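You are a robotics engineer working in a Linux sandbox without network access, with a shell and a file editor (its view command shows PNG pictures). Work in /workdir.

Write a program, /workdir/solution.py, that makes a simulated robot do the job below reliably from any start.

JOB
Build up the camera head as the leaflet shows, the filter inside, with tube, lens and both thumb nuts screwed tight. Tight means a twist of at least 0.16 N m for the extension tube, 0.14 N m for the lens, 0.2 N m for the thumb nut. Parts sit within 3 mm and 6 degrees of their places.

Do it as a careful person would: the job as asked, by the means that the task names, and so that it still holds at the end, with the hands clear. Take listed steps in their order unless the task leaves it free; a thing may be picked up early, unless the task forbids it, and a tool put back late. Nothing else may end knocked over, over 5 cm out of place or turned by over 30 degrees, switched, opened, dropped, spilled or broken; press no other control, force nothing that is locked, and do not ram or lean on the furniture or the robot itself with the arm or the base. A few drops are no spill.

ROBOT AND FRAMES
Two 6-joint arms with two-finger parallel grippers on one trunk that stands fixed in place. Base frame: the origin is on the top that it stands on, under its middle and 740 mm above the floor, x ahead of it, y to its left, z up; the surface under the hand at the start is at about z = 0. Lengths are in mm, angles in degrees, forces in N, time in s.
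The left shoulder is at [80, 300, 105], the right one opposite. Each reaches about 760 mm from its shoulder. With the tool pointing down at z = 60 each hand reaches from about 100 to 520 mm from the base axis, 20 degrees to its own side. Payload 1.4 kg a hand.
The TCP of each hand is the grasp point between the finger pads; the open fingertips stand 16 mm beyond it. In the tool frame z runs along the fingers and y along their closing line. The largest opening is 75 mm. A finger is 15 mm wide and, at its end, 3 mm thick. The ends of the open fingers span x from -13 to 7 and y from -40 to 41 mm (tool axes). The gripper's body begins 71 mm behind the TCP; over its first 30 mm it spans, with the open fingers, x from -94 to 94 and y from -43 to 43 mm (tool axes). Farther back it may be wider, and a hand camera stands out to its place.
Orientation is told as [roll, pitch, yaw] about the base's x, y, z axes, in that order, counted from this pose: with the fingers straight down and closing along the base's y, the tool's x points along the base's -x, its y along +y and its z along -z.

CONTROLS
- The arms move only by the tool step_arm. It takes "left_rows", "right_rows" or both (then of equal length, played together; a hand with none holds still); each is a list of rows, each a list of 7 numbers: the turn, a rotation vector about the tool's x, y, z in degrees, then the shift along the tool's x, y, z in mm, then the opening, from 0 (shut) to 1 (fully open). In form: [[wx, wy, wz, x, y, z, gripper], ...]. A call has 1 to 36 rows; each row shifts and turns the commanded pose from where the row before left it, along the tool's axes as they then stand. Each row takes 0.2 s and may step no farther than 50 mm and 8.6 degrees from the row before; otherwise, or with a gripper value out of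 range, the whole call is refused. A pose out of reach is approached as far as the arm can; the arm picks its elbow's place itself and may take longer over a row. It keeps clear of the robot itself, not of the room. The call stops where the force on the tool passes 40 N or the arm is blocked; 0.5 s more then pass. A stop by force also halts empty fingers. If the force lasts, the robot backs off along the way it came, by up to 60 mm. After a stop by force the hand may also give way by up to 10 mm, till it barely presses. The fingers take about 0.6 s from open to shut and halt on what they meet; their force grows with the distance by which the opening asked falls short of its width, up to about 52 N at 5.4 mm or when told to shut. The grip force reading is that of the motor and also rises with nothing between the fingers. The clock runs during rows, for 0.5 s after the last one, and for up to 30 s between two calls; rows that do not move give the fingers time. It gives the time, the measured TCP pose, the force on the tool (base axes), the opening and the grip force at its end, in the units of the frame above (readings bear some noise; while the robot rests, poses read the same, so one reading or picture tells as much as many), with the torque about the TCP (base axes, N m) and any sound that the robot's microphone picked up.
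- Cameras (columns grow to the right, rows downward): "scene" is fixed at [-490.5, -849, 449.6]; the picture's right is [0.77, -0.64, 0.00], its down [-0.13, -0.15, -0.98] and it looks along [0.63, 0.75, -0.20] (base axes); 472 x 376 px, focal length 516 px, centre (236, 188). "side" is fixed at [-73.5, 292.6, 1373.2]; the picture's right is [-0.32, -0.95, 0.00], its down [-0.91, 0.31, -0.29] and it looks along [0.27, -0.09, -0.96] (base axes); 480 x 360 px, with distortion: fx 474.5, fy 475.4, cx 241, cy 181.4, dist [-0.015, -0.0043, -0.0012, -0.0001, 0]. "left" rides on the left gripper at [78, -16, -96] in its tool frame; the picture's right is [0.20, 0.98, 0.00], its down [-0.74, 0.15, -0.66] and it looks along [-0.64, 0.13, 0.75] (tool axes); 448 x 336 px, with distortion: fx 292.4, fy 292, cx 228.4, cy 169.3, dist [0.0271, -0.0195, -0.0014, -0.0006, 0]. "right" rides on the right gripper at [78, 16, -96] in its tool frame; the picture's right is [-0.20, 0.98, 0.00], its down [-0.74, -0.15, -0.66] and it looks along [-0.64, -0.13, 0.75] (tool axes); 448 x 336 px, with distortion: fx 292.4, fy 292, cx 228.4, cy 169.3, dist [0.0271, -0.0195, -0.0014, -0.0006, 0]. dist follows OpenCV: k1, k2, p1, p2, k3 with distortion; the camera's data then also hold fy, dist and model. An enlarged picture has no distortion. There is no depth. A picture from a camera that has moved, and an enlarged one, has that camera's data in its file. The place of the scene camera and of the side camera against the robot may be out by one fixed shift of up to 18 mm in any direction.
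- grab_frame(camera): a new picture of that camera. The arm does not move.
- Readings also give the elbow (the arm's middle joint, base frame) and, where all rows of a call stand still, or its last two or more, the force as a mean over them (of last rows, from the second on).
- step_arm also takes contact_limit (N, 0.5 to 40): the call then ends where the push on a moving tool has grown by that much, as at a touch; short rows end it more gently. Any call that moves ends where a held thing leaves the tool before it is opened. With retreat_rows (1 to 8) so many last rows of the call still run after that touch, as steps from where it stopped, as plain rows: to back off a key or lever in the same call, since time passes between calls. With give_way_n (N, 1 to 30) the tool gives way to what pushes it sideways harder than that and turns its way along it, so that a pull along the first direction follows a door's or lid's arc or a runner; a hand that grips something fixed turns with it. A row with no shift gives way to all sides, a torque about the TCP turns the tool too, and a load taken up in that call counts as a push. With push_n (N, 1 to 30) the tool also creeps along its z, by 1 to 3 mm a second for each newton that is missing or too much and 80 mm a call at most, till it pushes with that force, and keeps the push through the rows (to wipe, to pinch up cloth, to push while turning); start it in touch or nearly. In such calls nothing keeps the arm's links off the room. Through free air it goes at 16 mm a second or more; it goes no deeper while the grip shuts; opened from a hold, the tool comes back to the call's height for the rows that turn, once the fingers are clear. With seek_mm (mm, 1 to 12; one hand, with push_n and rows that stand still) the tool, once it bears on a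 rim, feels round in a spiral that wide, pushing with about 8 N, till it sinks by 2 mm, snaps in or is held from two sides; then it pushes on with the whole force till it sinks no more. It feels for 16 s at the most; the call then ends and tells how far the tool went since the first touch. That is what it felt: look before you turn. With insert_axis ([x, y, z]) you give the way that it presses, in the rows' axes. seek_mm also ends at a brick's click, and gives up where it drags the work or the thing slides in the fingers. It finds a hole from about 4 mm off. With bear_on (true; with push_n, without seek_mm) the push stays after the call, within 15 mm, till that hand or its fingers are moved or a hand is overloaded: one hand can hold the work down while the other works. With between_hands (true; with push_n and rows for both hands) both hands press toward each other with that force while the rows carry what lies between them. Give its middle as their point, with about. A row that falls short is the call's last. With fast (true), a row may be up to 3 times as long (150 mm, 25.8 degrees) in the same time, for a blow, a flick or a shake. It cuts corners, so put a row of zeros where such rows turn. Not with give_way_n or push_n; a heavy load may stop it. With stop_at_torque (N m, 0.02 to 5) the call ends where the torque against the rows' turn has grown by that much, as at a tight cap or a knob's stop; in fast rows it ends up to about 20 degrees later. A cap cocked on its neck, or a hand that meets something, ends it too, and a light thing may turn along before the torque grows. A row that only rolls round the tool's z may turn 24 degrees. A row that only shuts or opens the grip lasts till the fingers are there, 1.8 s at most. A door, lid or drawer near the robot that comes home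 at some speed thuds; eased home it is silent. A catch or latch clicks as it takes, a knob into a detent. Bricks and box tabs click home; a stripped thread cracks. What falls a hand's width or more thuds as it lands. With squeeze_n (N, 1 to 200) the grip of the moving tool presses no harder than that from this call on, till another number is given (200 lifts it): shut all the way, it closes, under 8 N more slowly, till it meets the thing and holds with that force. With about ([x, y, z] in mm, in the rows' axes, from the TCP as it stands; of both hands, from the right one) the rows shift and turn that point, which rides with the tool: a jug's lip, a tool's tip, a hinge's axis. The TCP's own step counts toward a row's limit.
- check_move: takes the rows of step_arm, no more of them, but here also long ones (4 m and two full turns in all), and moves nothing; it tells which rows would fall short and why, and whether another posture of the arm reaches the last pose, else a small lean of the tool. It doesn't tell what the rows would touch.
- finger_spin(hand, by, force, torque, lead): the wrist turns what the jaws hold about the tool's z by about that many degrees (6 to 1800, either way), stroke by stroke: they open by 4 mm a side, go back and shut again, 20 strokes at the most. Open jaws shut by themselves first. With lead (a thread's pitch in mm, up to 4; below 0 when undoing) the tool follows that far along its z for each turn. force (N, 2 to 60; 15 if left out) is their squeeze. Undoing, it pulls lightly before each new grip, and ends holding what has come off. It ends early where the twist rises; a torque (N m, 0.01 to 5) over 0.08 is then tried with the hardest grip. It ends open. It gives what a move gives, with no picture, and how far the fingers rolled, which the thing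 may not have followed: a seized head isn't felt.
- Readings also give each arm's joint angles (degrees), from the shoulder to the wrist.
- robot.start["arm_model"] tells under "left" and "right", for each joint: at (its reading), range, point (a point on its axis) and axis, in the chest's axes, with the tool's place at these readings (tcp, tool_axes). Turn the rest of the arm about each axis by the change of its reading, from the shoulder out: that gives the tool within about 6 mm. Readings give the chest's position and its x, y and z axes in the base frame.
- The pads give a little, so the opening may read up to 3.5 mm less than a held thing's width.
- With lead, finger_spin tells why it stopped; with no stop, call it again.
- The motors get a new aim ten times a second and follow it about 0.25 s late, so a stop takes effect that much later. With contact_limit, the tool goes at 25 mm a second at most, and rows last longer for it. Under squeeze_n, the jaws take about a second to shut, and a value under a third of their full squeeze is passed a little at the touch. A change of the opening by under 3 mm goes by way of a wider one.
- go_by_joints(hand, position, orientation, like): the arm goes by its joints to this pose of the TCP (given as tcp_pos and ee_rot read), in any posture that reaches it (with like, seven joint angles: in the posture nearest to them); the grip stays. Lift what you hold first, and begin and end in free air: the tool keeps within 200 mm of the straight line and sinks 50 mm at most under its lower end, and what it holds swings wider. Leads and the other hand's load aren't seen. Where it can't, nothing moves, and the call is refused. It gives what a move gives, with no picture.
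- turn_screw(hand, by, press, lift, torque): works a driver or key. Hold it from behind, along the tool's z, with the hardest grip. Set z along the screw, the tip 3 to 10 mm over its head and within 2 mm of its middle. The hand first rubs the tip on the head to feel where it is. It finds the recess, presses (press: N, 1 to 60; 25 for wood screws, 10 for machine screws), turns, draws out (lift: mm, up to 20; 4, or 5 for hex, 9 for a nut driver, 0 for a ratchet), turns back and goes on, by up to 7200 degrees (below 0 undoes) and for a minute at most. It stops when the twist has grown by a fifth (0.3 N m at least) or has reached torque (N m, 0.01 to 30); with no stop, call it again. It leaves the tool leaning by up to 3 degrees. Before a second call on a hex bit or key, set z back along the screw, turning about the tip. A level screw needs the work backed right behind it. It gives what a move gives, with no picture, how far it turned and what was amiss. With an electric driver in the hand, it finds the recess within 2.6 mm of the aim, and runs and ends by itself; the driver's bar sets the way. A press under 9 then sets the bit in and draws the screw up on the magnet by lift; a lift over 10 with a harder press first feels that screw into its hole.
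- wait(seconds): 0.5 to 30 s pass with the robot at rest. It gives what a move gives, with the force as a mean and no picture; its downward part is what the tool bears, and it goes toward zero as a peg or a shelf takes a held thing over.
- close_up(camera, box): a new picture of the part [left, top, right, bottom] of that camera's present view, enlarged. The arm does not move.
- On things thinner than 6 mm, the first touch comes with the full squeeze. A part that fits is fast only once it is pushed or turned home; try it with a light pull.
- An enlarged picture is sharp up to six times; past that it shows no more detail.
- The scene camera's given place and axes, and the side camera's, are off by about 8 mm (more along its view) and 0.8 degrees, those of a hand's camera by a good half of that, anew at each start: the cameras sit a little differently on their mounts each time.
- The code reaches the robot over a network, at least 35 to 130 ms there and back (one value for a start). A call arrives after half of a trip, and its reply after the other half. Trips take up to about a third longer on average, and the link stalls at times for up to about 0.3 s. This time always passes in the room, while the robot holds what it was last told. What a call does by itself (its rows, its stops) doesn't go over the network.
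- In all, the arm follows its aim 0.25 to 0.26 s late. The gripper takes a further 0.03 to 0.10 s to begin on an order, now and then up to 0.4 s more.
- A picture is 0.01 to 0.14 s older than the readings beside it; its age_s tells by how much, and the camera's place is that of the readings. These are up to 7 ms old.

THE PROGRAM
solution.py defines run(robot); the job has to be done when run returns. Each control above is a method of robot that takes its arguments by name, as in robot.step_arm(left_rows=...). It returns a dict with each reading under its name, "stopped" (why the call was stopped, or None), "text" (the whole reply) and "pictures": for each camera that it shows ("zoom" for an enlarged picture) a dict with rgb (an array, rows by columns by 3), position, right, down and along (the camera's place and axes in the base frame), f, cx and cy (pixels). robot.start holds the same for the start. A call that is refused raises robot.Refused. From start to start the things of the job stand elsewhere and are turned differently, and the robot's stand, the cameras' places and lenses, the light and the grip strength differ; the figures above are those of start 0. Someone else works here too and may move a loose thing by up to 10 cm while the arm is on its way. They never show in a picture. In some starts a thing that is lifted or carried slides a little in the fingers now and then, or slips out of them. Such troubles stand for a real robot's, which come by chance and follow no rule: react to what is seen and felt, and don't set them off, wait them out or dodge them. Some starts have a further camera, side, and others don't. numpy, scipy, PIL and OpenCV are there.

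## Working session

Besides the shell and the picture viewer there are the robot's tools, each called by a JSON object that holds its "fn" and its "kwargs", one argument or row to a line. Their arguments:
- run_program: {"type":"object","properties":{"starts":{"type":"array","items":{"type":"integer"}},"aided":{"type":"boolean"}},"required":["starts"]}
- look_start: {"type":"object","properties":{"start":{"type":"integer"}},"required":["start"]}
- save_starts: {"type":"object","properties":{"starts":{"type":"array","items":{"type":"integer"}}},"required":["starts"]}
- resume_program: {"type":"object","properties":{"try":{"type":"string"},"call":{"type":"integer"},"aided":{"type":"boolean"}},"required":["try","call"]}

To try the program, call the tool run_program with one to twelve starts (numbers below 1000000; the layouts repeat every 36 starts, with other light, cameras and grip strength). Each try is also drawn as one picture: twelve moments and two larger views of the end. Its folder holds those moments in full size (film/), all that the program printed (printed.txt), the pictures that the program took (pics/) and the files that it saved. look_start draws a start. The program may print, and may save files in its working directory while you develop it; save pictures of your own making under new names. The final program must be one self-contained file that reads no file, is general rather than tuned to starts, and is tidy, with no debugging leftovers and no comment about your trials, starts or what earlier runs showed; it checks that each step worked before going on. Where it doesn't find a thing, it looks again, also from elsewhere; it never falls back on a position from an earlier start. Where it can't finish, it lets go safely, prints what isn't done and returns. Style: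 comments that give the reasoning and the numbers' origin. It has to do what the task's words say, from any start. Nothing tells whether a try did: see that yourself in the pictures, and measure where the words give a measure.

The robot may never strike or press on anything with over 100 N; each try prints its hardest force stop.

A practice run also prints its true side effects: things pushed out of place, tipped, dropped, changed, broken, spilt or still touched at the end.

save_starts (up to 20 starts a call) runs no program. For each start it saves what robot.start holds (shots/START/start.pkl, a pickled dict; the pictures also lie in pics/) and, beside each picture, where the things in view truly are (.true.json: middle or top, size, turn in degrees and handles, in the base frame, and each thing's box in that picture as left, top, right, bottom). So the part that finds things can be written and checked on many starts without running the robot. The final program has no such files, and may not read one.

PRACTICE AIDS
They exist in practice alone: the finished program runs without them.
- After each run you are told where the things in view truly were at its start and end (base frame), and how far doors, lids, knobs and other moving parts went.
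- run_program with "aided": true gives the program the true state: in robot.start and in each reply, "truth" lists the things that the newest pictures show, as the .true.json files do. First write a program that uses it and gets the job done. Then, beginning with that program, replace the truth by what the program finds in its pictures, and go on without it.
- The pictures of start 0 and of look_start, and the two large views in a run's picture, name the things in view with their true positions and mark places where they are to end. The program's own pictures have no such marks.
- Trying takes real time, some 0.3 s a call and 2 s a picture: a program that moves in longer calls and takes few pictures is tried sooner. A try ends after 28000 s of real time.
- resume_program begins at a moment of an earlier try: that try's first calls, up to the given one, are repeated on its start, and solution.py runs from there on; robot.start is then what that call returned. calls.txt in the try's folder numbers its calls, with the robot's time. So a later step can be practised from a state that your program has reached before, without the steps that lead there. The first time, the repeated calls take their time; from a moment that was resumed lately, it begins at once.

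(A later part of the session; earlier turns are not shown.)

```bash
cd /workdir && cat src/e_hand.py
```

```text
from d_belief import *  #DEV


# ----------------------------------------------------------------------------
# Moving an arm.
# ----------------------------------------------------------------------------
# Friction leaves each joint this many degrees short of its aim; the shoulder's grows with its load.
DEAD_BAND = np.array([0.3, 0.1, 0.55, 0.5, 0.45, 0.46])
DEAD_BAND_PER_MM = np.array([0.0, 0.0019, 0.0, 0.0, 0.0, 0.0])
LASH = np.array([0.1, 0.0, 0.0, 0.0, 0.0, 0.06])   # the joints that bear no weight trail their motors
SAG = np.array([0.0, 0.2, 0.12, 0.0, 0.0, 0.0])
PERCH = np.array([0.0, -35.0, 86.0, 84.0, 85.0, 95.0])   # drawn in and high up, the camera looking down
BRISK, CARRYING, GENTLE = 170.0, 110.0, 25.0             # mm/s
ROW_TIME = 0.2
BERTH = 55.0   # the robot refuses to bring one arm much nearer than this to the other


class Trouble(Exception):
    """A step did not go as planned."""


class Thing:
    def __init__(self, shape, pose, kind=None):
        self.shape, self.pose, self.kind = shape, pose, kind
        self.on_base = None   # its pose in the camera base's frame, once it is built in

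    @property
    def middle(self):
        return apply(self.pose, self.shape.middle)

    def distance(self, points):
        return self.shape.distance(apply(inv(self.pose), points))


class Cell:
    """The robot and what is known of the things round it."""

    def __init__(self, robot):
        self.robot, self.belief = robot, Belief()
        self.things = [Thing(POLE, frame())] + [Thing(ARM_FOOT, frame(p=p * (1, 1, 0))) for p in FOOT.values()]
        self.base = None
        self.hands = [Hand(self, name) for name in MIRROR]
        self.hands[0].other, self.hands[1].other = self.hands[::-1]

    def call(self, control, **arguments):
        reply = getattr(self.robot, control)(**arguments)
        for hand in self.hands:
            hand.read(reply)
        self.refresh()
        return reply

    def refresh(self):
        """Brings the poses of the base, of what is built on it and of what is held up to date."""
        if self.base:
            self.base.pose = self.belief.pose("base")
        for thing in self.things:
            if thing.on_base is not None:
                thing.pose = self.base.pose @ thing.on_base
        for hand in self.hands:
            if hand.load:
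                hand.load.pose = hand.pose @ self.belief.pose("held")


class Hand:
    def __init__(self, cell, name):
        self.cell, self.belief, self.name = cell, cell.belief, name
        self.q, self.load, self.other = PERCH, None, None
        self.read(cell.robot.start)
        self.aim, self.opening = forward(name, self.q), WIDEST
        self.trim = np.zeros((2, 6))   # what this arm's joints add to the dead band, backward and forward

    def read(self, reply):
        if self.name + "_tcp_pos" not in reply:
            return
        R = Rotation.from_euler("xyz", reply[self.name + "_ee_rot"], degrees=True).as_matrix() @ TOOL_DOWN
        q = postures(self.name, frame(R, reply[self.name + "_tcp_pos"]))
        q = np.clip(self.q, q - LASH, q + LASH)
        self.belief.moved(self.name, np.maximum(abs(q - self.q) - 0.04, 0))
        self.q, self.gap = q, min(round(4 * reply[self.name + "_finger_gap"]) / 4, WIDEST)

    @property
    def pose(self):
        return self.belief.tool(self.name, self.q)

    def postures(self, T):
        return self.belief.postures(self.name, T)

    def margin(self, q):
        """Degrees left to the nearest joint stop, as read or truly; below zero where a pose is out of reach."""
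        true = q + self.belief[self.name, "zero"]
        return np.nan_to_num(np.minimum(np.minimum(q, true) - Q_MIN, Q_MAX - np.maximum(q, true)), nan=-90.0).min(axis=-1)

    def bodies(self):
        """Upper arm, forearm and gripper, as things in the other hand's way or view."""
        places = chain(self.name, self.q)[1]
        links = [Thing(ARM_LINK, frame(turn_onto(UP, b - a), a)) for a, b in zip(places[:2], places[1:3])]
        return links + [Thing(gripper_shape(self.gap), self.pose)]

    def clearance(self, q, gap=None, ignore=(), load=None, bench=True):
        """For each posture, the least distance of arm and load from anything else.

        load is a shape and its pose, or poses, in the tool's frame; by default what the hand holds.
        """
        q = np.asarray(q)
        tools, places = self.belief.tool(self.name, q), chain(self.name, q)[1]
        balls = gripper_balls(self.name, round(self.gap if gap is None else gap))
        s = np.linspace(0, 1, 6)[:, None]
        points = [apply(tools, balls[:, :3]), places[:, 1:2] * (1 - s) + places[:, 2:3] * s]
        radii = [balls[:, 3], np.full(len(s), 50)]
        if load is None and self.load:
            load = self.load.shape, self.belief.pose("held")
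        if load:
            points.append(apply(tools @ load[1], load[0].skin))
            radii.append(np.zeros(len(load[0].skin)))
        points, radii = np.concatenate(points, axis=1), np.concatenate(radii)
        least = np.minimum((points[..., 2] - radii).min(axis=1), 60) if bench else np.full(len(q), 60.0)
        for thing, berth in [(t, 0) for t in self.cell.things] + [(t, BERTH) for t in self.other.bodies()]:
            if thing is self.load or thing in ignore:
                continue
            corners = apply(thing.pose, thing.shape.corners)
            outside = np.maximum(corners.min(0) - points, points - corners.max(0)).max(axis=-1) - radii - berth
            rows, columns = np.nonzero(outside < least[:, None])
            if len(rows):
                np.minimum.at(least, rows, thing.distance(points[rows, columns]) - radii[columns] - berth)
        return least

    def synchronise(self):
        """Makes the robot's aim known again by setting it to where the arm is."""
        self.aim = forward(self.name, np.clip(self.q, Q_MIN + 0.5, Q_MAX - 0.5))
        angles = Rotation.from_matrix(self.aim[:3, :3] @ TOOL_DOWN).as_euler("xyz", degrees=True)
        self.cell.call("go_by_joints", hand=self.name, position=self.aim[:3, 3].tolist(), orientation=angles.tolist(),
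                       like=np.insert(self.q, 2, 0).tolist())

    def send(self, aims, **options):
        steps = []
        for before, aim in zip([self.aim, *aims], aims):
            step = difference(aim, before)
            count = int(max(np.linalg.norm(step[:3]) / 8.5, np.linalg.norm(step[3:]) / 49)) + 1   # a row's limits
            steps += [blend(before, aim, (k + 1) / count) for k in range(count)]
        aims = steps
        for first in range(0, len(aims), 36):
            rows = []
            for aim in aims[first:first + 36]:
                step, self.aim = inv(self.aim) @ aim, aim
                rows.append(np.r_[turn_of(step), step[:3, 3], self.opening / WIDEST].round(5).tolist())
            reply = self.cell.call("step_arm", **{self.name + "_rows": rows}, **options)
            if reply["stopped"]:
                self.synchronise()
                raise Trouble(f"the {self.name} arm stopped: {reply['stopped']}")
            if "out of reach" in reply["text"]:
                self.synchronise()
                raise Trouble(f"the {self.name} arm fell short of a pose")
        return reply

    def play(self, path, learning=0.15):
        """One row for each posture, aimed ahead by what friction will take. A miss corrects that by a share."""
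        lean, aims, joints = 0, [], np.arange(6)
        for before, q in zip([self.q, *path], path):
            lean = np.clip(lean + (q - before) / 0.05, -1, 1)
            band = DEAD_BAND + DEAD_BAND_PER_MM * outreach(q) + self.trim[1 * (lean > 0), joints]
            aims.append(forward(self.name, np.clip(q + lean * band, Q_MIN, Q_MAX)))
        reply = self.send(aims + aims[-1:])
        self.trim[1 * (lean > 0), joints] += learning * np.clip(lean * (path[-1] - self.q), -0.6, 0.6)
        self.trim = self.trim.clip(-0.3, 0.8)
        return reply

    def spread(self, waypoints):
        """Postures at short steps through the waypoints, and the way gone at each; a degree counts as 5 mm."""
        path = np.vstack([waypoints[0]] + [np.linspace(a, b, int(abs(b - a).max() / 1.5) + 2)[1:]
                                           for a, b in zip(waypoints, waypoints[1:])])
        tools = forward(self.name, path)
        steps = inv(tools[:-1]) @ tools[1:]
        lengths = np.maximum(np.linalg.norm(steps[:, :3, 3], axis=1),
                             5 * np.degrees(Rotation.from_matrix(steps[:, :3, :3]).magnitude()))
        return path, np.r_[0, np.cumsum(np.maximum(lengths, 3 * abs(np.diff(path, axis=0)).max(axis=1)) + 1e-6)]

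    def glide(self, waypoints, speed):
        """Through these postures, easing in and out."""
        if self.margin(np.array(waypoints)).min() < -5:
            raise Trouble(f"a pose is out of the {self.name} arm's reach")
        path, gone = self.spread([self.q, *waypoints])
        rows = np.arange(int(gone[-1] / (speed * ROW_TIME)) + 3)
        times = np.cumsum(np.minimum(np.minimum(rows, rows[::-1]) + 1, 3))
        return self.play(np.array([np.interp(times / times[-1] * gone[-1], gone, joint) for joint in path.T]).T)

    def line(self, T, speed):
        here = self.pose
        return self.glide(self.postures(np.array([blend(here, T, s) for s in np.linspace(0.1, 1, 10)])), speed)

    def travel(self, goal):
        """To a posture by the joints, with the arm raised or drawn in as far as it takes to clear everything."""
        def lifted(q):
            raised = [q - (0, by, 0, 0, 0, 0) for by in (0, 6, 13, 22, 35, 50) if q[1] - by > -45 or not by]
            return [[p] for p in raised] + [[p, np.r_[q[0], PERCH[1:3], q[3:]]] for p in raised[::3]]

        wanted = min(20, *self.clearance([self.q, goal])) - 1
        routes = [out + back[::-1] + [goal] for out in lifted(self.q) for back in lifted(goal)]
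        best, best_room = None, min(wanted, 2)
        for route in sorted(routes, key=lambda route: abs(np.diff([self.q, *route], axis=0))[:, :3].sum()):
            room = self.clearance(self.spread([self.q, *route])[0]).min()
            if room > best_room:
                best, best_room = route, room
            if room > wanted:
                break
        if best is None:
            raise Trouble(f"the {self.name} arm has no free way")
        self.glide(best, CARRYING if self.load else BRISK)

    def park(self):
        if abs(self.q - PERCH).max() > 3:
            self.travel(PERCH)

    def inch(self, point, shift, least=0.25, learning=0.5):
        """Shifts a point of the tool by a few mm.

        Every move of a joint ends a little at random, so this is left to as few as can do it: the
        shoulder for the height, and the two that tip the wrist, whose levers are short.
        """
        fine = np.eye(6)[[1, 3, 4]]
        levers = (apply(self.belief.tool(self.name, self.q + 0.1 * fine), point) - apply(self.pose, point)) / 0.1
        angles = np.linalg.solve(levers @ levers.T + 0.2 * np.eye(3), levers @ shift)
        step = (angles * (abs(angles) * np.linalg.norm(levers, axis=1) > least)) @ fine
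        self.play(self.q + np.linspace(0, step, int(np.linalg.norm(shift) / 2) + 2)[1:], learning)

    def settle(self, T, point, sideways, upright=1.0, tries=8):
        """Corrects till that point of the tool is within so many mm of where it would be with the tool at T."""
        for _ in range(tries):
            miss = apply(T, point) - apply(self.pose, point)
            askew = np.linalg.norm(difference(T, self.pose)[:3])
            note('      settle', miss, askew)  #DEV
            if np.hypot(*miss[:2]) < sideways and abs(miss[2]) < upright and askew < 1.2:
                return True
            if np.hypot(*miss[:2]) < 2.0 and askew < 0.8:
                self.inch(point, miss * (1, 1, abs(miss[2]) > 0.6 * upright), 0.6 * sideways)
            else:
                self.glide([self.postures(T)], 2 * GENTLE)
        return False

    def set_jaws(self, opening, squeeze=200):
        self.opening = float(np.clip(opening, 0, WIDEST))
        self.send([self.aim] * 2, squeeze_n=squeeze)
```

```bash
cd /workdir && cat src/f_see.py
```

```text
from e_hand import *  #DEV
from dataclasses import dataclass


# ----------------------------------------------------------------------------
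# Looking with the hand cameras.
# ----------------------------------------------------------------------------
@dataclass(frozen=True, eq=False)
class Kind:
    name: str
    shape: Shape
    hues: tuple          # range of its colour's hue in degrees; None for black
    width: float         # between the jaws
    grip_height: float   # of the pads on it


RED_FILTER = Kind("filter", FILTER, (-30, 9), 24.5, 8)
EXTENSION_TUBE = Kind("extension tube", TUBE, (30, 66), 44, 12)
CAMERA_LENS = Kind("lens", LENS, None, 32.5, 24)
ORANGE_SPACER = Kind("spacer", SPACER, (7, 30), 15, 42)
RING_LIGHT = Kind("ring light", LIGHT, None, 57.5, 9)
THUMB_NUT = Kind("thumb nut", NUT, None, 25, 9.5)

FULL_SIZE, FULL_FOCAL, FULL_CENTRE = np.array([448, 336]), 292.0, np.array([228.0, 169.0])
MAP_STEP = 4.0
MAP = np.stack(np.meshgrid(np.arange(-160, 840, MAP_STEP), np.arange(-760, 780, MAP_STEP)), axis=-1)


class View(Picture):
    """A picture of a hand's camera, enlarged to some points with a border (mm) round them."""

    def __init__(self, hand, points=None, border=0.0):
        self.hand, self.q, self.belief = hand, hand.q, hand.belief
        self.gripper, self.arms = gripper_shape(hand.gap), hand.bodies()[:2] + hand.other.bodies()
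        middle = half = FULL_SIZE / 2
        if points is not None:
            seen = apply(inv(self.camera), points)
            pixels = np.clip(seen[:, :2] / np.maximum(seen[:, 2:], 20) * FULL_FOCAL + FULL_CENTRE, 0, FULL_SIZE)
            extent = np.ptp(pixels, axis=0) + 2 * border * FULL_FOCAL / max(seen[:, 2].mean(), 20)
            half = half * np.clip((extent / FULL_SIZE).max(), 1 / 6, 1)
            middle = np.clip((pixels.min(0) + pixels.max(0)) / 2, half, FULL_SIZE - half)
        box = np.r_[middle - half, middle + half].round().astype(int).tolist()
        super().__init__(hand.cell.call("close_up", camera=hand.name, box=box)["pictures"]["zoom"])

    @property
    def camera(self):
        return self.belief.camera(self.hand.name, self.q)

    def screens(self, ignore):
        """All that can stand in the way of a view, but for the things to ignore."""
        own = Thing(self.gripper, self.belief.tool(self.hand.name, self.q))
        return [own] + self.arms + [thing for thing in self.hand.cell.things if thing not in ignore]

    def hider(self, thing):
        camera = self.camera
        screens = [(other.shape, inv(other.pose) @ camera) for other in self.screens([thing])]
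        return lambda points: np.any([shape.hides(apply(T, points), T[:3, 3], 0.6) for shape, T in screens], axis=0)

    def silhouette(self, things, grow=0):
        mask, to_camera = np.zeros(self.rgb.shape[:2], np.uint8), inv(self.camera)
        for thing in things:
            for piece in thing.shape.pieces:
                points = apply(to_camera @ thing.pose, piece)
                if points[:, 2].min() < 20:   # partly behind the camera: keep what is in front
                    points = np.linspace(points[:, None], points, 12).reshape(-1, 3)
                    points = points[points[:, 2] > 20]
                if len(points):
                    cv2.fillConvexPoly(mask, cv2.convexHull(self.project(points).round().astype(np.int32)), 1)
        return cv2.dilate(mask, np.ones((2 * grow + 1,) * 2, np.uint8)) > 0

    def measure(self, thing, doubt, poses=None, tries=3, level=False, slide=0):
        """Fits a thing that lies within doubt (mm) of its pose, or of one of those given.

        With level, it keeps its height and tilt. Across the view it may be farther off by slide (mm).
        """
        to_camera, guesses, prior = inv(self.camera), [], None
        for pose in to_camera @ np.array([thing.pose] if poses is None else poses):
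            middle = apply(pose, thing.shape.middle)
            distance = np.linalg.norm(middle)
            step = 5 * distance / (thing.shape.reach * self.f)   # share of the distance that makes 5 pixels of size
            n = 0 if level else min(int(doubt / distance / step + 0.5), 3)
            guesses += [shifted(pose, middle * step * k) for k in range(-n, n + 1)]
        if level:
            axes = np.kron(np.eye(2), to_camera[:3, :3])
            prior = to_camera @ thing.pose, axes @ np.diag(np.array([0.1, 0.1, 100, 100, 100, 0.5]) ** -2) @ axes.T
        reach = min((doubt + slide) * self.f / distance, 170)
        return search(thing.shape, self, guesses, reach, self.hider(thing), prior, tries)

    @cached_property
    def blueness(self):
        return (self.smooth[..., 2] - self.smooth[..., 0]) / (self.smooth.sum(axis=2) + 30)

    @cached_property
    def bench(self):
        """Where the blue bench top shows."""
        blue = self.blueness > max(0.5 * np.percentile(self.blueness, 90), 0.05)
        return cv2.morphologyEx(blue.astype(np.uint8), cv2.MORPH_OPEN, np.ones((7, 7), np.uint8)) > 0   # not blue print

    def coloured(self, kind):
        """Where the picture has the colour of that kind of part."""
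        hue, saturation, value = np.moveaxis(cv2.cvtColor(self.smooth / 255, cv2.COLOR_RGB2HSV), -1, 0)
        if kind.hues is None:
            return value < 0.55 * np.percentile(value[self.bench] if self.bench.any() else value, 70)
        return (wrap(hue) > kind.hues[0]) & (wrap(hue) < kind.hues[1]) & (saturation > 0.36) & (value > 0.08)

    def on_map(self, mask, height, blind):
        """A mask laid on the level plane at that height: 1 in it, -1 outside, 0 where blind or out of view."""
        points = apply(inv(self.camera), np.insert(MAP, 2, height, axis=-1).reshape(-1, 3))
        pixels = self.project(points).clip(-99, 999).reshape(MAP.shape).astype(np.float32)
        return cv2.remap(np.where(blind, 0, 2 * mask - 1).astype(np.float32), pixels, None, cv2.INTER_LINEAR)


def peaks(score, count, apart):
    """The highest places of a map, at least apart (mm) from each other, as (score, row, column)."""
    score, found = score.astype(np.float32), []
    for _ in range(count):
        _, best, _, at = cv2.minMaxLoc(score)
        found.append((best, *at[::-1]))
        cv2.circle(score, at, int(apart / MAP_STEP), -9, -1)
    return found


def likely_poses(covered, shape, height, yaws, count):
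    """Level poses at which the shape's cut at that height covers the bench and leaves it bare all round."""
    n = int((shape.reach + 14) / MAP_STEP)
    grid = np.insert(np.stack(np.meshgrid(*[np.arange(-n, n + 1) * MAP_STEP] * 2), axis=-1), 2, height, axis=-1)
    scores = []
    for yaw in yaws:
        distance = shape.distance(grid @ about(2, yaw))
        inside, border = distance < 0, (distance > 2) & (distance < 14)
        scores.append(cv2.filter2D(covered, -1, inside / inside.sum() - border / border.sum(), borderType=cv2.BORDER_CONSTANT))
    scores = np.array(scores)
    return [(score, frame(about(2, yaws[scores[:, row, column].argmax()]), (*MAP[row, column], 0)))
            for score, row, column in peaks(scores.max(axis=0), count, 30)]


def find_view(hand, points, cost, distances, ignore=(), room=25):
    """The posture of least cost from which the hand's camera sees the points, and that cost.

    cost(q, way) is given the postures and the directions from the points to the camera.
    """
    mount, target = hand.belief.pose((hand.name, "mount")), np.mean(points, axis=0)
    sight = mount[:3, :3] @ unit([0, -0.25, 1])   # above the fingers in the picture
    pitch, nod, roll, distance = np.array(list(product(range(-10, 111, 12), range(-45, 46, 15), range(-105, 106, 15), distances))).T
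    R = about(2, heading(target - FOOT[hand.name])) @ about(1, -pitch) @ about(0, nod) @ about(2, roll) @ TOOL_DOWN
    q = hand.postures(frame(R, target - R @ mount[:3, 3] - distance[:, None] * (R @ sight)))
    usable = (hand.margin(q) > 6) & (q[:, 1] > -50) & (q[:, 2] > 35) & (q[:, 2] < 150)
    q, way, distance = q[usable], -(R @ sight)[usable], distance[usable]
    costs = cost(q, way) + 0.002 * distance + 0.003 * abs(q - hand.q).sum(axis=1) if len(q) else []
    screens = [thing for thing in hand.cell.things + hand.other.bodies() if thing not in ignore]
    for batch in np.array_split(np.argsort(costs), len(q) // 30 + 1):
        for i in batch[hand.clearance(q[batch], WIDEST) > room] if len(batch) else ():
            eye = target + distance[i] * way[i]
            hidden = [s.shape.hides(apply(inv(s.pose), points), apply(inv(s.pose), eye)) for s in screens]
            if np.any(hidden, axis=0).mean() < 0.2:
                return q[i], costs[i]
    return None, np.inf


def elevation(way):
    return np.degrees(np.arcsin(way[..., 2]))


def sight_fingers(hand):
    """Learns how the camera sits on the hand from the open fingers."""
    def predict():
        return inv(hand.belief.pose((hand.name, "mount")))

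    view = View(hand)
    expected, slopes = hand.belief.slopes(predict)
    prior = expected, inv(4 * slopes @ hand.belief.covariance @ slopes.T)
    fit = search(view.gripper, view, [shifted(expected, z * UP) for z in range(-12, 13, 4)], 45, prior=prior)
    return fit.score > 0.55 and hand.belief.learn(predict, fit)


def learn_base(view, fit):
    return fit.score > 0.66 and fit.count > 60 and view.belief.learn(lambda: inv(view.camera) @ view.belief.pose("base"), fit)


def sight_base(hand, doubt=4.0):
    """Learns where the hand is from the camera base, as far as it is in view."""
    base = hand.cell.base
    view = View(hand, apply(base.pose, BASE.corners), doubt + 2)
    poses = [base.pose @ frame(about(2, 3 * k)) for k in range(-int(doubt / 15), int(doubt / 15) + 1)]
    if not learn_base(view, view.measure(base, doubt, poses)):
        return False
    hand.cell.refresh()
    return True


class Survey:
    """Finds the things on the bench."""

    def __init__(self, cell):
        self.cell, self.views = cell, []

    def sweep(self, hand, swings, offset=0):
        """Pictures from the perch. Shut fingers hide least."""
        hand.travel(PERCH + offset)
        hand.opening = 2
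        for swing in swings:
            hand.travel(np.r_[swing, PERCH[1:]] + offset)
            self.views.append(View(hand))
        hand.opening = WIDEST
        hand.park()

    def find_base(self):
        cell, guesses = self.cell, []
        for view in self.views:
            covered = view.on_map(~view.bench, PLATE_TOP, view.silhouette(view.screens(()), 3))
            guesses += [(*guess, view) for guess in likely_poses(covered, BASE, PLATE_TOP - 1, range(0, 180, 10), 3)]
        for _, pose, view in sorted(guesses, key=lambda guess: -guess[0]):
            poses = [pose @ frame(about(2, yaw)) for yaw in range(-12, 13, 4)]
            fit = view.measure(Thing(BASE, pose), 40, poses, tries=5)
            if fit.score > 0.66 and fit.count > 60:
                seen = view.camera @ fit.pose
                upright = frame(about(2, heading(seen[:3, 0])), apply(seen, BASE.middle) * (1, 1, 0))
                cell.belief.restart("base", upright, [0.01, 0.01, 10, 40, 40, 0.01])
                cell.base = Thing(BASE, cell.belief.pose("base"))
                cell.things.append(cell.base)
                return True
        return False

    def calibrate(self, hand, count, distances, doubt):
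        """Looks at the base with the wrist in postures that differ as much as they can."""
        done, points = [hand.q], apply(self.cell.base.pose, [(x, 0, 70) for x in (-60, -30, 0, 30, 60)])

        def cost(q, way):
            unlike = np.linalg.norm((q[:, None] - done) * (1.2, 1.5, 1.2, 1, 1, 0.4), axis=-1).min(axis=1)
            return -0.03 * unlike + 0.05 * np.maximum(40 - elevation(way), 0)

        good = 0
        while good < count and len(done) <= 2 * count:
            q, _ = find_view(hand, points, cost, distances, ignore=self.cell.things[3:], room=30)
            if q is None:
                break
            hand.travel(q)
            done.append(q)
            good += sight_base(hand, doubt / (1 + good))
        hand.park()
        return good >= count

    def find_outlined(self, shape, height, yaws, kind=None):
        """Finds a large thing by the patch of bench that it covers, and checks it by its edges."""
        known = [thing for thing in self.cell.things if kind and thing.shape in (BOARD, REST)]
        maps = np.array([view.on_map(~view.bench, height, view.silhouette(view.screens(known), 2)) for view in self.views])
        covered = maps.sum(axis=0) / (abs(maps).sum(axis=0) + 0.3)
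        best, best_score = None, 0.5
        for _, pose in likely_poses(covered, shape, height, yaws, 4):
            thing, fits = Thing(shape, pose, kind), []
            counts = [len(outline(shape, inv(v.camera) @ pose, v, v.hider(thing))[0]) for v in self.views]
            for view in [self.views[i] for i in np.argsort(counts)[::-1][:3] if counts[i] > 20]:
                fits.append(view.measure(thing, 14, level=kind is None, slide=height))
                if fits[-1].score > 0.6:
                    thing.pose = view.camera @ fits[-1].pose
            score = sum(fit.score * fit.count for fit in fits) / (sum(fit.count for fit in fits) + 10)
            if score > best_score:
                best, best_score = thing, score
        if best:
            self.cell.things.append(best)
        return best

    def map_bench(self):
        self.find_outlined(LEAFLET, 4, range(-160, -20, 3))
        for shape, height in ((BOARD, 5), (REST, 5), (CARTON, 30)):
            self.find_outlined(shape, height, range(0, 180, 5))
        self.find_outlined(LIGHT, 9, range(0, 180, 5), RING_LIGHT)

    def likely_places(self, kind, ignore=()):
        """Where the pictures show a small patch of that kind's colour, the likeliest first."""
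        height, ignore = kind.shape.middle[2], [*ignore, *(t for t in self.cell.things if t.shape is BOARD)]
        maps = np.array([view.on_map(view.coloured(kind), height, view.silhouette(view.screens(ignore), 3)) for view in self.views])
        share = maps.clip(0, 1).sum(axis=0) / (abs(maps).sum(axis=0) + 0.5)
        bare = np.array([view.on_map(view.bench, 0, False) for view in self.views]).max(axis=0) > 0.5
        on_bench = cv2.morphologyEx(bare.astype(np.uint8), cv2.MORPH_CLOSE, np.ones((41, 41), np.uint8))
        in_reach = np.min([np.linalg.norm(MAP - foot[:2], axis=-1) for foot in FOOT.values()], axis=0) < 660
        size = max(kind.width / 3, 6) / MAP_STEP
        score = on_bench * in_reach * (cv2.GaussianBlur(share, (0, 0), size) - 1.3 * cv2.GaussianBlur(share, (0, 0), 10))
        return [np.r_[MAP[row, column], height] for value, row, column in peaks(score, 8, 32) if value > 0.05]

    def inspect(self, kind, place):
        """Looks closely for a part of that kind within some centimetres of a place, standing or lying."""
        def cost(_, way):
            return abs(elevation(way) - 52) / 15

        points = place + np.array(list(product((-12, 12), (-12, 12), (-3, 8))))
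        for hand in sorted(self.cell.hands, key=lambda hand: np.linalg.norm(place - FOOT[hand.name])):
            hand.other.park()
            q, _ = find_view(hand, points, cost, (220, 280, 350))
            if q is not None:
                hand.travel(q)
                return recognise(hand, kind, place)
        return None


def resting_poses(kind, place):
    """The ways a part can lie at a place, in groups: upright, leaning, upside down, on its side."""
    def put(R):
        lowest = apply(frame(R), kind.shape.corners)[:, 2].min()
        return frame(R, np.r_[(place - R @ kind.shape.middle)[:2], 2 - lowest])

    if kind is RING_LIGHT:
        groups = [[about(2, a) @ about(1, tilt) for a in range(0, 180, 5) for tilt in tilts] for tilts in ([0], [-10, 10], [180])]
    else:
        groups = [[about(2, a) @ about(0, tilt) for a in range(0, 360, step)]
                  for tilt, step in ((0, 360), (16, 45), (180, 360), (90, 12))]
    return [[put(R) for R in group] for group in groups]


def convincing(view, kind, fit):
    """Whether a fit has that kind's edges and colour."""
    thing = Thing(kind.shape, view.camera @ fit.pose, kind)
    patch = view.silhouette([thing]) & ~view.silhouette(view.screens(view.hand.cell.things))
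    colour = ~view.bench if kind is RING_LIGHT else view.coloured(kind)
    return fit.score > 0.5 and fit.count > 30 and patch.any() and colour[patch].mean() > 0.35


def recognise(hand, kind, place, spread=30):
    """The part of that kind that the hand's camera shows near a place, however it lies."""
    cell, view = hand.cell, View(hand, [place], spread + kind.shape.reach)

    def best_of(kind):
        found = [(0, None)]
        for poses in resting_poses(kind, place):
            fit = view.measure(Thing(kind.shape, frame(p=place)), 3, poses, slide=spread + 15)
            thing = Thing(kind.shape, view.camera @ fit.pose, kind)
            corners = apply(thing.pose, kind.shape.corners)
            under = [other.shape.corners[:, 2].max() for other in cell.things
                     if other.shape in (BASE, BOARD, REST, LIGHT) and other.distance(corners).min() < 6]
            borne = -9 < corners[:, 2].min() < max(under, default=0) + 8
            taken = any(other.kind and other.distance(thing.middle) < 3 for other in cell.things)
            if borne and not taken and fit.score > 0.6 and convincing(view, kind, fit):
                # The fit that explains most edges wins; upside down, being rare, has to win clearly.
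                found.append(((fit.score - 0.45) * fit.count * (0.7 if thing.pose[2, 2] < -0.7 else 1), thing))
        return max(found, key=lambda item: item[0])

    merit, thing = best_of(kind)
    # The lens's glass is as large and nearly as dark as a nut, so the two have to compete.
    if merit < 10 or kind is THUMB_NUT and best_of(CAMERA_LENS)[0] > merit or not sight_part(hand, thing, 6):
        return None
    if kind is ORANGE_SPACER and thing.pose[2, 2] < 0:   # both its ends are alike
        thing.pose = thing.pose @ turned_about(frame(), about(0, 180), kind.shape.middle)
    return thing


def sight_part(hand, thing, doubt):
    """Measures a loose part anew; False if it is not within doubt (mm) of where it was."""
    view = View(hand, apply(thing.pose, thing.shape.corners), doubt + 2)
    fit = view.measure(thing, doubt)
    if not convincing(view, thing.kind, fit):
        return False
    thing.pose = view.camera @ fit.pose
    return True
```

```bash
cd /workdir && cat src/g_plan.py src/h_work.py
```

```text
from f_see import *  #DEV


# ----------------------------------------------------------------------------
# Choosing grips. A part is taken across its diameter. The tool may lean about
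# the closing line, as the wrist can't hold it upright when it is high or far out.
# ----------------------------------------------------------------------------
PAD = np.array([0.5, 0.0, 12.0])   # middle of the pads just behind the fingertips, in the tool's frame
SPINS = np.arange(0, 360, 10)
LEANS = np.arange(-5, 41, 5)
HOVER = 45.0


def grip(height, spin, lean):
    """The tool's pose in a part's frame, with the pads on its axis at that height."""
    R = about(2, spin) @ about(1, -np.asarray(lean)) @ TOOL_DOWN
    return frame(R, height * UP - R @ PAD)


def ease(hand, tools, lifts, gap, ignore=(), load=None):
    """How well the hand can stand at each tool pose and at these heights over it; below 0 if it can't.

    Clearance counts up to 12 mm, distance from the joint stops up to 15 degrees.
    """
    flat = tools.reshape(-1, 4, 4)
    q = np.array([hand.postures(shifted(flat, lift * UP)) for lift in lifts])
    margin = np.minimum(hand.margin(q), np.nan_to_num(q[..., 2]) - 22).min(axis=0)   # at 14 degrees the elbow is straight
    room, usable = np.full(len(flat), 12.0), margin > 2
    balls = gripper_balls(hand.name, round(gap))
    usable &= (apply(flat, balls[:, :3])[..., 2] - balls[:, 3] - 0.04 * (FINGER_END - balls[:, 2])).min(axis=1) > 1
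    for at_lift in q:
        if usable.any():
            held = load and (load[0], np.broadcast_to(load[1], tools.shape).reshape(-1, 4, 4)[usable])
            room[usable] = np.minimum(room[usable], hand.clearance(at_lift[usable], gap, ignore, held, bench=False))
            usable &= room > 1
    return np.where(usable, np.sqrt(room.clip(0, 12) / 12) + 0.5 * np.sqrt(margin.clip(0, 15) / 15), -9).reshape(tools.shape[:-2])


@dataclass
class Seat:
    """Where a part goes."""
    pose: np.ndarray   # in the camera base's frame
    entry: float       # how far over that pose it first meets its rim or stud
    mates: list        # what it may touch there


@dataclass
class Plan:
    hand: Hand
    grip: np.ndarray   # the tool in the part's frame
    opening: float
    end: np.ndarray    # the tool's pose where the part is let go
    worth: float


def plan_strokes(hand, part, pose, drop):
    """The lean and the spins of the longest free stroke round a part that sinks from this pose by up to drop."""
    spins, kind, best = np.arange(0, 360, 4), part.kind, (0, None, None)
    tools = pose @ grip(kind.grip_height, spins, LEANS[:, None])
    free = ease(hand, tools, (-drop, 2), kind.width + 7, [part]) > 0.85
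    for lean, row in zip(LEANS, free):
        for first in np.nonzero(row & ~np.roll(row, 1))[0]:
            span = 4 * (np.argmin(np.roll(row, -first)) - 1)
            middle, span = spins[first] + span / 2, min(span, 140)
            if span * (1 - 0.015 * abs(lean)) > best[0]:
                best = span * (1 - 0.015 * abs(lean)), lean, (middle + span / 2, middle - span / 2)
    return best[1:]


def ease_of_taking(hand, part, grips):
    """For each grip, its ease and the opening to come with; narrower where there's little room."""
    openings = np.minimum(part.kind.width + np.array([16, 8]), WIDEST)
    eases = np.array([ease(hand, part.pose @ grips, (0, 12, 26, HOVER), opening, [part]) - cost
                      for opening, cost in zip(openings, (0, 0.15))])
    return eases.max(axis=0), openings[eases.argmax(axis=0)]


def plan_move(hand, part, goal, lifts, mates=(), liking=None):
    """The best way for that hand to bring an upright part to a pose, from these heights over it."""
    kind = part.kind
    grips = grip(kind.grip_height, SPINS, LEANS[:, None])
    taking, openings = ease_of_taking(hand, part, grips)
    if taking.max() < 0:
        return None
    putting = ease(hand, goal @ grips, lifts, kind.width + 8, [part])
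    putting += 0 if liking is None else liking(goal @ grips)
    putting -= 0.008 * abs(LEANS[:, None])
    worth = taking[:, :, None] + putting[:, None, :]
    if kind is RING_LIGHT:   # it fits two ways round only, and is held best square to its arms
        worth -= 9 * ((SPINS[:, None] - SPINS) % 180 != 0) + 9 * (abs(wrap(SPINS, 180)) > 45) + 0.004 * abs(wrap(SPINS, 180))
    lean, take, put = np.unravel_index(worth.argmax(), worth.shape)
    if worth.max() < 0:
        return None
    return Plan(hand, grips[lean, take], openings[lean, take], goal @ grips[lean, put], worth.max())
from g_plan import *  #DEV


# ----------------------------------------------------------------------------
# Taking, carrying and fitting parts.
# ----------------------------------------------------------------------------
class Lost(Trouble):
    """A part is not where it was."""


def unspun(pose, like):
    """A round part's pose, turned about its own axis to be as near as can be to another."""
    return frame(turn_onto(like[:3, 2], pose[:3, 2]) @ like[:3, :3], pose[:3, 3])


def take(part, plan):
    hand, kind = plan.hand, part.kind

    def look(doubt):
        before = part.pose
        if not sight_part(hand, part, doubt):
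            raise Lost(f"the {kind.name} is not where it was")
        if kind is not RING_LIGHT:
            part.pose = unspun(part.pose, before)
        if angle_between(part.pose[:3, 2], UP) < 3:
            part.pose = turned_about(part.pose, turn_onto(part.pose[:3, 2], UP), apply(part.pose @ plan.grip, PAD))
        return part.pose @ plan.grip

    hand.other.park()
    hand.opening = WIDEST
    hand.travel(hand.postures(shifted(part.pose @ plan.grip, HOVER * UP)))
    tool = look(15)
    above = apply(part.pose, kind.shape.corners)[:, 2].max() + 10 - apply(tool, PAD)[2]
    hand.opening = plan.opening
    hand.line(shifted(tool, above * UP), 2 * GENTLE)
    tool = look(4)
    hand.settle(shifted(tool, above * UP), PAD, 1.5, 2.5)
    hand.line(shifted(tool, UP), GENTLE)
    tool = look(3)
    hand.settle(tool, PAD, 0.8, 0.8)
    hand.set_jaws(0, 25)
    hand.load = part
    hand.belief.restart("held", inv(plan.grip), [2, 2, 2, 1.5, 1.5, 1.5])
    hand.line(shifted(tool, HOVER * UP), 2 * GENTLE)


def sight_load(viewer, holder, doubt=3.0):
    """Learns how the holder's load sits in its fingers."""
    part = holder.load
    view = View(viewer, apply(part.pose, part.shape.corners), doubt + 2)
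    fit = view.measure(part, doubt)
    good = convincing(view, part.kind, fit) and view.belief.learn(lambda: inv(view.camera) @ holder.pose @ view.belief.pose("held"), fit)
    holder.cell.refresh()
    return good


def post_watcher(holder, target):
    """Sets the other hand's camera where it sees a place from low down, and across the holder's own view."""
    watcher = holder.other
    own = heading(holder.belief.camera(holder.name, holder.q)[:3, 3] - target)

    def cost(_, way):
        across = abs(wrap(np.degrees(np.arctan2(way[:, 1], way[:, 0])) - own, 180))
        return (np.maximum(65 - across, 0) / 25) ** 2 + ((elevation(way) - 24) / 14) ** 2

    points = target + np.array(list(product((-8, 8), (-8, 8), (-4, 4))))
    mates = [thing for thing in holder.cell.things if thing.on_base is not None or thing in (holder.load, holder.cell.base)]
    q, _ = find_view(watcher, points, cost, (230, 280, 340, 400), mates, room=40)
    if q is not None:
        watcher.travel(q)
    return q is not None


def offer(part, plan, seat):
    """Carries a held part to just over its seat and lines it up there."""
    hand, cell = plan.hand, plan.hand.cell

    def tool_at(lift):
        held = cell.belief.pose("held")
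        return shifted(unspun(cell.base.pose @ seat.pose, plan.end @ held), lift * UP) @ inv(held)

    hand.travel(hand.postures(tool_at(seat.entry + 20)))
    viewers = [hand]
    if post_watcher(hand, apply(cell.base.pose @ seat.pose, seat.entry * UP)):
        viewers.append(hand.other)
        sight_base(hand.other)
    hand.line(tool_at(seat.entry + 6), GENTLE)
    for attempt in range(5):
        sight_base(hand)
        for viewer in viewers:
            sight_load(viewer, hand)
        miss = apply(cell.base.pose @ seat.pose, (seat.entry + 2) * UP) - part.pose[:3, 3]
        note('OFFER miss', miss, 'tilt', angle_between(part.pose[:3, 2], UP))  #DEV
        if np.hypot(*miss[:2]) < 0.5 and abs(miss[2]) < 1.5:
            return
        hand.settle(tool_at(seat.entry + 2), cell.belief.pose("held")[:3, 3], 0.35)
```

```bash
cd /workdir && cat exp/ready.py exp/util.py exp/e8.py exp/e10.py exp/hook.py build.py nt
```

```text
def get_ready(cell):
    for hand in cell.hands:
        hand.glide([hand.q + (0, -3, -16, 6, 0, 0)], CARRYING)
        hand.synchronise()
        hand.glide([np.r_[hand.q[0], -20, 80, 84, 90, 0], PERCH], BRISK)
        note('fingers',sight_fingers(hand),cell.belief[hand.name,'mount'])
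    survey=Survey(cell)
    for hand in cell.hands: survey.sweep(hand,(-35,0,35,70))
    note('base',survey.find_base())
    unknown=Thing(Shape(blocks=[(120,-900,0,900,900,110),(400,-900,0,900,900,250)]),frame())
    unknown.shape.hides=lambda p,*a: np.zeros(len(p),bool)
    cell.things.append(unknown)
    for hand in cell.hands: note('cal',survey.calibrate(hand,7,(220,300,400,500),45),cell.belief[hand.name,'zero'],cell.belief[hand.name,'mount'],cell.belief[hand.name,'root'])
    cell.things.remove(unknown)
    survey.map_bench()
    checkpoint('mapped')
    for kind,n in ((EXTENSION_TUBE,1),(ORANGE_SPACER,2),(RED_FILTER,1),(CAMERA_LENS,1),(THUMB_NUT,2)):
        tried=[]
        while sum(t.kind is kind for t in cell.things)<n:
            P=[p for p in survey.likely_places(kind) if all(np.linalg.norm(p-t)>25 for t in tried)]
            note('PLACES',kind.name,[p[:2].tolist() for p in P])
            if not P: break
            tried.append(P[0]);t=survey.inspect(kind,P[0])
            if t: cell.things.append(t)
    for t in cell.things[3:]: note('THING',_shape_name(t.shape),t.middle,heading(t.pose[:3,0]),angle_between(t.pose[:3,2],UP))
    for h in cell.hands: h.park()
    checkpoint('found')
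    return survey
def best_plan(cell,part,seat):
    goal=cell.base.pose@seat.pose
    plans=[plan_move(h,part,goal,(seat.entry+3,seat.entry+20)) for h in cell.hands]
    note('plans',[p and round(p.worth,2) for p in plans])
    plan=max((p for p in plans if p),key=lambda p:p.worth)
    note('plan',plan.hand.name,'lean',180-angle_between(plan.grip[:3,2],UP),plan.hand.postures(part.pose@plan.grip),plan.hand.postures(plan.end))
    return plan
def feel(hand,tag=''):
    r=hand.cell.call('wait',seconds=0.6);n=hand.name
    note('FEEL',tag,np.array(r[n+'_force']),np.array(r[n+'_torque']),'gap',r[n+'_finger_gap'],r[n+'_grip_force'],'aim-q',(postures(n,hand.aim)-hand.q).round(1))
    return r[n+'_torque'][2]
def where(cell,part): 
    P=inv(cell.base.pose)@part.pose;return P[:3,3],round(angle_between(P[:3,2],UP),1)
def screw_test(cell,hand,part,count,squeeze=10):
    kind=part.kind;z=where(cell,part)[0][2];xy=part.on_base[:2,3]
    lean,(a,b)=plan_strokes(hand,part,cell.base.pose@frame(p=(*xy,z)),z-part.on_base[2,3]);note('STROKES',lean,a,b);part.on_base=None
    def tool(s,dz=0): return cell.base.pose@frame(p=(*xy,z+dz))@grip(kind.grip_height,s,lean)
    now=heading((inv(cell.base.pose)@hand.pose)[:3,1])-90;now=(a+b)/2+wrap(now-(a+b)/2);note('now',now)
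    hand.line(tool(now),GENTLE)
    for k in range(count):
        hand.glide(hand.postures(tool(np.linspace(now,a,12))),BRISK)
        hand.settle(tool(a),PAD,0.9,1.2,3)
        hand.set_jaws(0,squeeze);feel(hand,'shut')
        for s0,s1 in zip(np.linspace(a,b,3)[:-1],np.linspace(a,b,3)[1:]):
            hand.play(hand.postures(tool(np.linspace(s0,s1,int((s0-s1)/5)+2)[1:],-0.7)),0);tz=feel(hand,f'turn {s1:.0f}')
        hand.set_jaws(kind.width+7);now=b
        sight_part(hand.other,part,4);note('AT',k,*where(cell,part));z=where(cell,part)[0][2]
        if abs(tz)>0.13: 
            squeeze*=1.5;checkpoint(f'tight {squeeze:.0f}')
            if squeeze>60: break
def best_plan(cell,part,seat):
    goal=cell.base.pose@seat.pose
    plans=[plan_move(h,part,goal,(seat.entry+3,seat.entry+20)) for h in cell.hands]
    note('plans',[p and round(p.worth,2) for p in plans])
    plan=max((p for p in plans if p),key=lambda p:p.worth)
    note('plan',plan.hand.name,'lean',180-angle_between(plan.grip[:3,2],UP),plan.hand.postures(part.pose@plan.grip),plan.hand.postures(plan.end))
    return plan
def feel(hand,tag=''):
    r=hand.cell.call('wait',seconds=0.6);n=hand.name
    note('FEEL',tag,np.array(r[n+'_force']),np.array(r[n+'_torque']),'gap',r[n+'_finger_gap'],r[n+'_grip_force'],'aim-q',postures(n,hand.aim)-hand.q)
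def where(cell,part): 
    P=inv(cell.base.pose)@part.pose;return P[:3,3],round(angle_between(P[:3,2],UP),1)
def run(robot):
    cell=Cell(robot);survey=get_ready(cell)
    for kind,z in ((RED_FILTER,53),(EXTENSION_TUBE,55.7)):
        part=next(t for t in cell.things if t.kind is kind)
        seat=Seat(frame(p=(0,0,z)),MOUNT_TOP-z,[])
        plan=best_plan(cell,part,seat);hand=plan.hand
        take(part,plan);feel(hand,'taken');sight_load(hand,hand,4);note('held',cell.belief['held'])
        offer(part,plan,seat);checkpoint('offered '+kind.name)
        if kind is EXTENSION_TUBE: return
        feel(hand)
        for _ in range(2):
            hand.inch(cell.belief.pose('held')[:3,3],-2.5*UP);feel(hand)
            sight_load(hand,hand);sight_load(hand.other,hand);note('AT',*where(cell,part))
        hand.load=None;hand.set_jaws(kind.width+8)
        hand.line(shifted(hand.pose,15*UP),GENTLE)
        for h in cell.hands: sight_base(h);sight_part(h,part,8);note('AT',*where(cell,part))
        part.on_base=seat.pose
        hand.line(shifted(hand.pose,30*UP),GENTLE)
        for h in cell.hands: h.park()
def run(robot):
    cell=resume(robot,'014_start2','offered extension tube');hand=next(h for h in cell.hands if h.load);part=hand.load
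    for _ in range(4):
        hand.inch(cell.belief.pose('held')[:3,3],-3.5*UP);feel(hand)
        sight_load(hand,hand);sight_load(hand.other,hand);note('AT',*where(cell,part))
    hand.trim*=0
    hand.play([hand.q]);hand.load=None;hand.set_jaws(part.kind.width+7)
    for h in cell.hands: sight_base(h);sight_part(h,part,5);note('AT',*where(cell,part))
    part.on_base=frame(p=(0,0,55));checkpoint('set')
    screw_test(cell,hand,part,20)
# ---- development hook: records calls, fits and notes
import pickle as _pickle, time as _time, traceback as _tb
np.set_printoptions(precision=2,suppress=True,linewidth=200)
_LOG=[];_TXT=[];_N=[0];_CLOCK=[0];_CELL=[]
def _shape_name(s):
    return next((k for k,v in globals().items() if v is s and k.isupper()),'fingers')
def note(*a):
    _TXT.append(f'[{_N[0]} {_CLOCK[0]:.0f}s] '+' '.join(f'{x:.2f}' if isinstance(x,(float,np.floating)) else str(x) for x in a))
class _Rec:
    def __init__(s,robot): s._r=robot; s.start=robot.start; s.Refused=robot.Refused
    def __getattr__(s,name):
        def f(**k):
            try: r=getattr(s._r,name)(**k)
            except s.Refused as e: note('REFUSED',name,e); raise
            _N[0]+=1;_CLOCK[0]=r.get('clock',_CLOCK[0])
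            d={a:b for a,b in r.items() if a!='pictures'}
            d['pictures']={c:{a:b for a,b in p.items() if a!='rgb'}|{'jpg':cv2.imencode('.jpg',np.asarray(p['rgb'])[...,::-1],[cv2.IMWRITE_JPEG_QUALITY,97,cv2.IMWRITE_JPEG_SAMPLING_FACTOR,cv2.IMWRITE_JPEG_SAMPLING_FACTOR_444])[1]} for c,p in r.get('pictures',{}).items()}
            _LOG.append(dict(n=_N[0],call=name,args=k,reply=d))
            if r.get('stopped'): note('STOPPED',r['stopped'])
            for line in r.get('text','').splitlines():
                if any(w in line.lower() for w in ('sound','heard','thud','crack','click','out of reach')): note('SOUND',line[:200])
            return r
        return f
def _wrap(cls,name,after):
    old=getattr(cls,name)
    def f(self,*a,**k):
        r=old(self,*a,**k); after(self,r,*a,**k); return r
    setattr(cls,name,f)
def _state(cell):
    b=cell.belief
    return dict(x=b.x.copy(),nominal=dict(b.nominal),things=[(_shape_name(t.shape),t.pose,t.kind and t.kind.name,t.on_base) for t in cell.things],hands=[(h.q,h.gap,h.aim,h.opening,cell.things.index(h.load) if h.load else None) for h in cell.hands])
def _view(self,r,*a,**k):
    self.n=_N[0]; _LOG[-1].update(camera=self.camera,state=_state(self.hand.cell),fits=[]); self.entry=_LOG[-1]
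def _measure(self,fit,thing,*a,**k):
    P=self.camera@fit.pose
    self.entry['fits'].append((_shape_name(thing.shape),fit.pose,fit.score,fit.count,fit.information))
    note('   fit',self.n,self.hand.name,_shape_name(thing.shape),fit.score,fit.count,'at',P[:3,3].round(1),'tilt',angle_between(P[:3,2],UP),'moved',(P[:3,3]-thing.pose[:3,3]).round(1))
_wrap(View,'__init__',_view);_wrap(View,'measure',_measure)
_wrap(Belief,'learn',lambda s,r,*a,**k: _TXT.__setitem__(-1,_TXT[-1]+f' | learn {r} chi {s.last_surprise:.0f}') if _TXT else None)
_wrap(Cell,'__init__',lambda s,r,*a: _CELL.append(s))
def checkpoint(name):
    c=_CELL[-1]; _LOG.append(dict(n=_N[0],call='checkpoint',name=name,state=_state(c)|dict(cov=c.belief.covariance.copy()))); note('CHECKPOINT',name)
def restore(robot,state):
    cell=Cell(robot);b=cell.belief;b.x=state['x'].copy();b.nominal=dict(state['nominal'])
    if 'cov' in state: b.covariance=state['cov'].copy()
    kinds={k.name:k for k in globals().values() if isinstance(k,Kind)}
    cell.things=[]
    for name,pose,kind,on in state['things']:
        t=Thing(globals().get(name,POLE),pose,kinds.get(kind));t.on_base=on;cell.things.append(t)
        if name=='BASE': cell.base=t
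    for h,(q,gap,aim,op,load) in zip(cell.hands,state['hands']):
        h.q,h.gap,h.aim,h.opening,h.load=q,gap,aim,op,(cell.things[load] if load is not None else None)
    return cell
def resume(robot,run,name):
    e=[e for e in _pickle.load(open(f'/workdir/runs/{run}/log.pkl','rb')) if e['call']=='checkpoint' and e['name']==name][-1]
    _N[0]=e['n'];return restore(robot,e['state'])
_run=run
def run(robot):
    t=_time.time();c=_time.process_time();note('begin')
    try: _run(_Rec(robot))
    except Exception: note(_tb.format_exc()); print(_tb.format_exc()[-900:])
    note('end real',_time.time()-t,'cpu',_time.process_time()-c); print(_TXT[-1])
    _pickle.dump(_LOG,open('log.pkl','wb')); open('notes.txt','w').write('\n'.join(_TXT)+'\n')
"""build.py [exp/file.py]  -> solution.py ; without an argument builds the final program"""
import sys,glob,re
dev=sys.argv[1:]
imports=[];body=[]
for f in sorted(glob.glob('/workdir/src/[a-z]_*.py')):
    part=[]
    for line in open(f):
        if re.match(r'from [a-z]_\w+ import \*',line): continue
        if line.rstrip().endswith('#DEV') and not dev: continue
        if re.match(r'(from \S+ )?import ',line): imports.append(line); continue
        part.append(line)
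    body.append(''.join(part).strip('\n')+'\n')
froms={};plain=set()
for l in imports:
    m=re.match(r'from (\S+) import (.*)',l)
    if m: froms.setdefault(m[1],set()).update(x.strip() for x in m[2].split(','))
    else: plain.add(l)
F=lambda ms:''.join(f"from {m} import {', '.join(sorted(froms[m]))}\n" for m in sorted(ms))
head=F(m for m in froms if not m.startswith('scipy'))+'\n'+''.join(sorted(plain))+F(m for m in froms if m.startswith('scipy'))
try: doc=open('/workdir/src/header.txt').read()
except FileNotFoundError: doc=''
text=doc+head+'\n'+'\n\n'.join(body)
if dev: text+=''.join('\n\n'+open(f).read() for f in dev+['/workdir/exp/hook.py'])
open('/workdir/solution.py','w').write(text)
compile(text,'solution.py','exec');print(len(text.splitlines()),'lines')
#!/bin/bash
# nt run pattern count : notes from the first match on, shortened
grep -m1 -A${3:-60} -E "$2" /workdir/runs/$1/notes.txt | sed -E 's/^\[([0-9]+) [0-9]+s\] */\1 /; s/fit [0-9]+ (l|r)[a-z]+ /\1 /; s/ +/ /g; s/\[ /[/g; s/ \]/]/g; s/\| learn True chi/c/; s/\| learn False chi/REFUSED c/; s/np.float64//g' | cut -c1-${4:-170}
```

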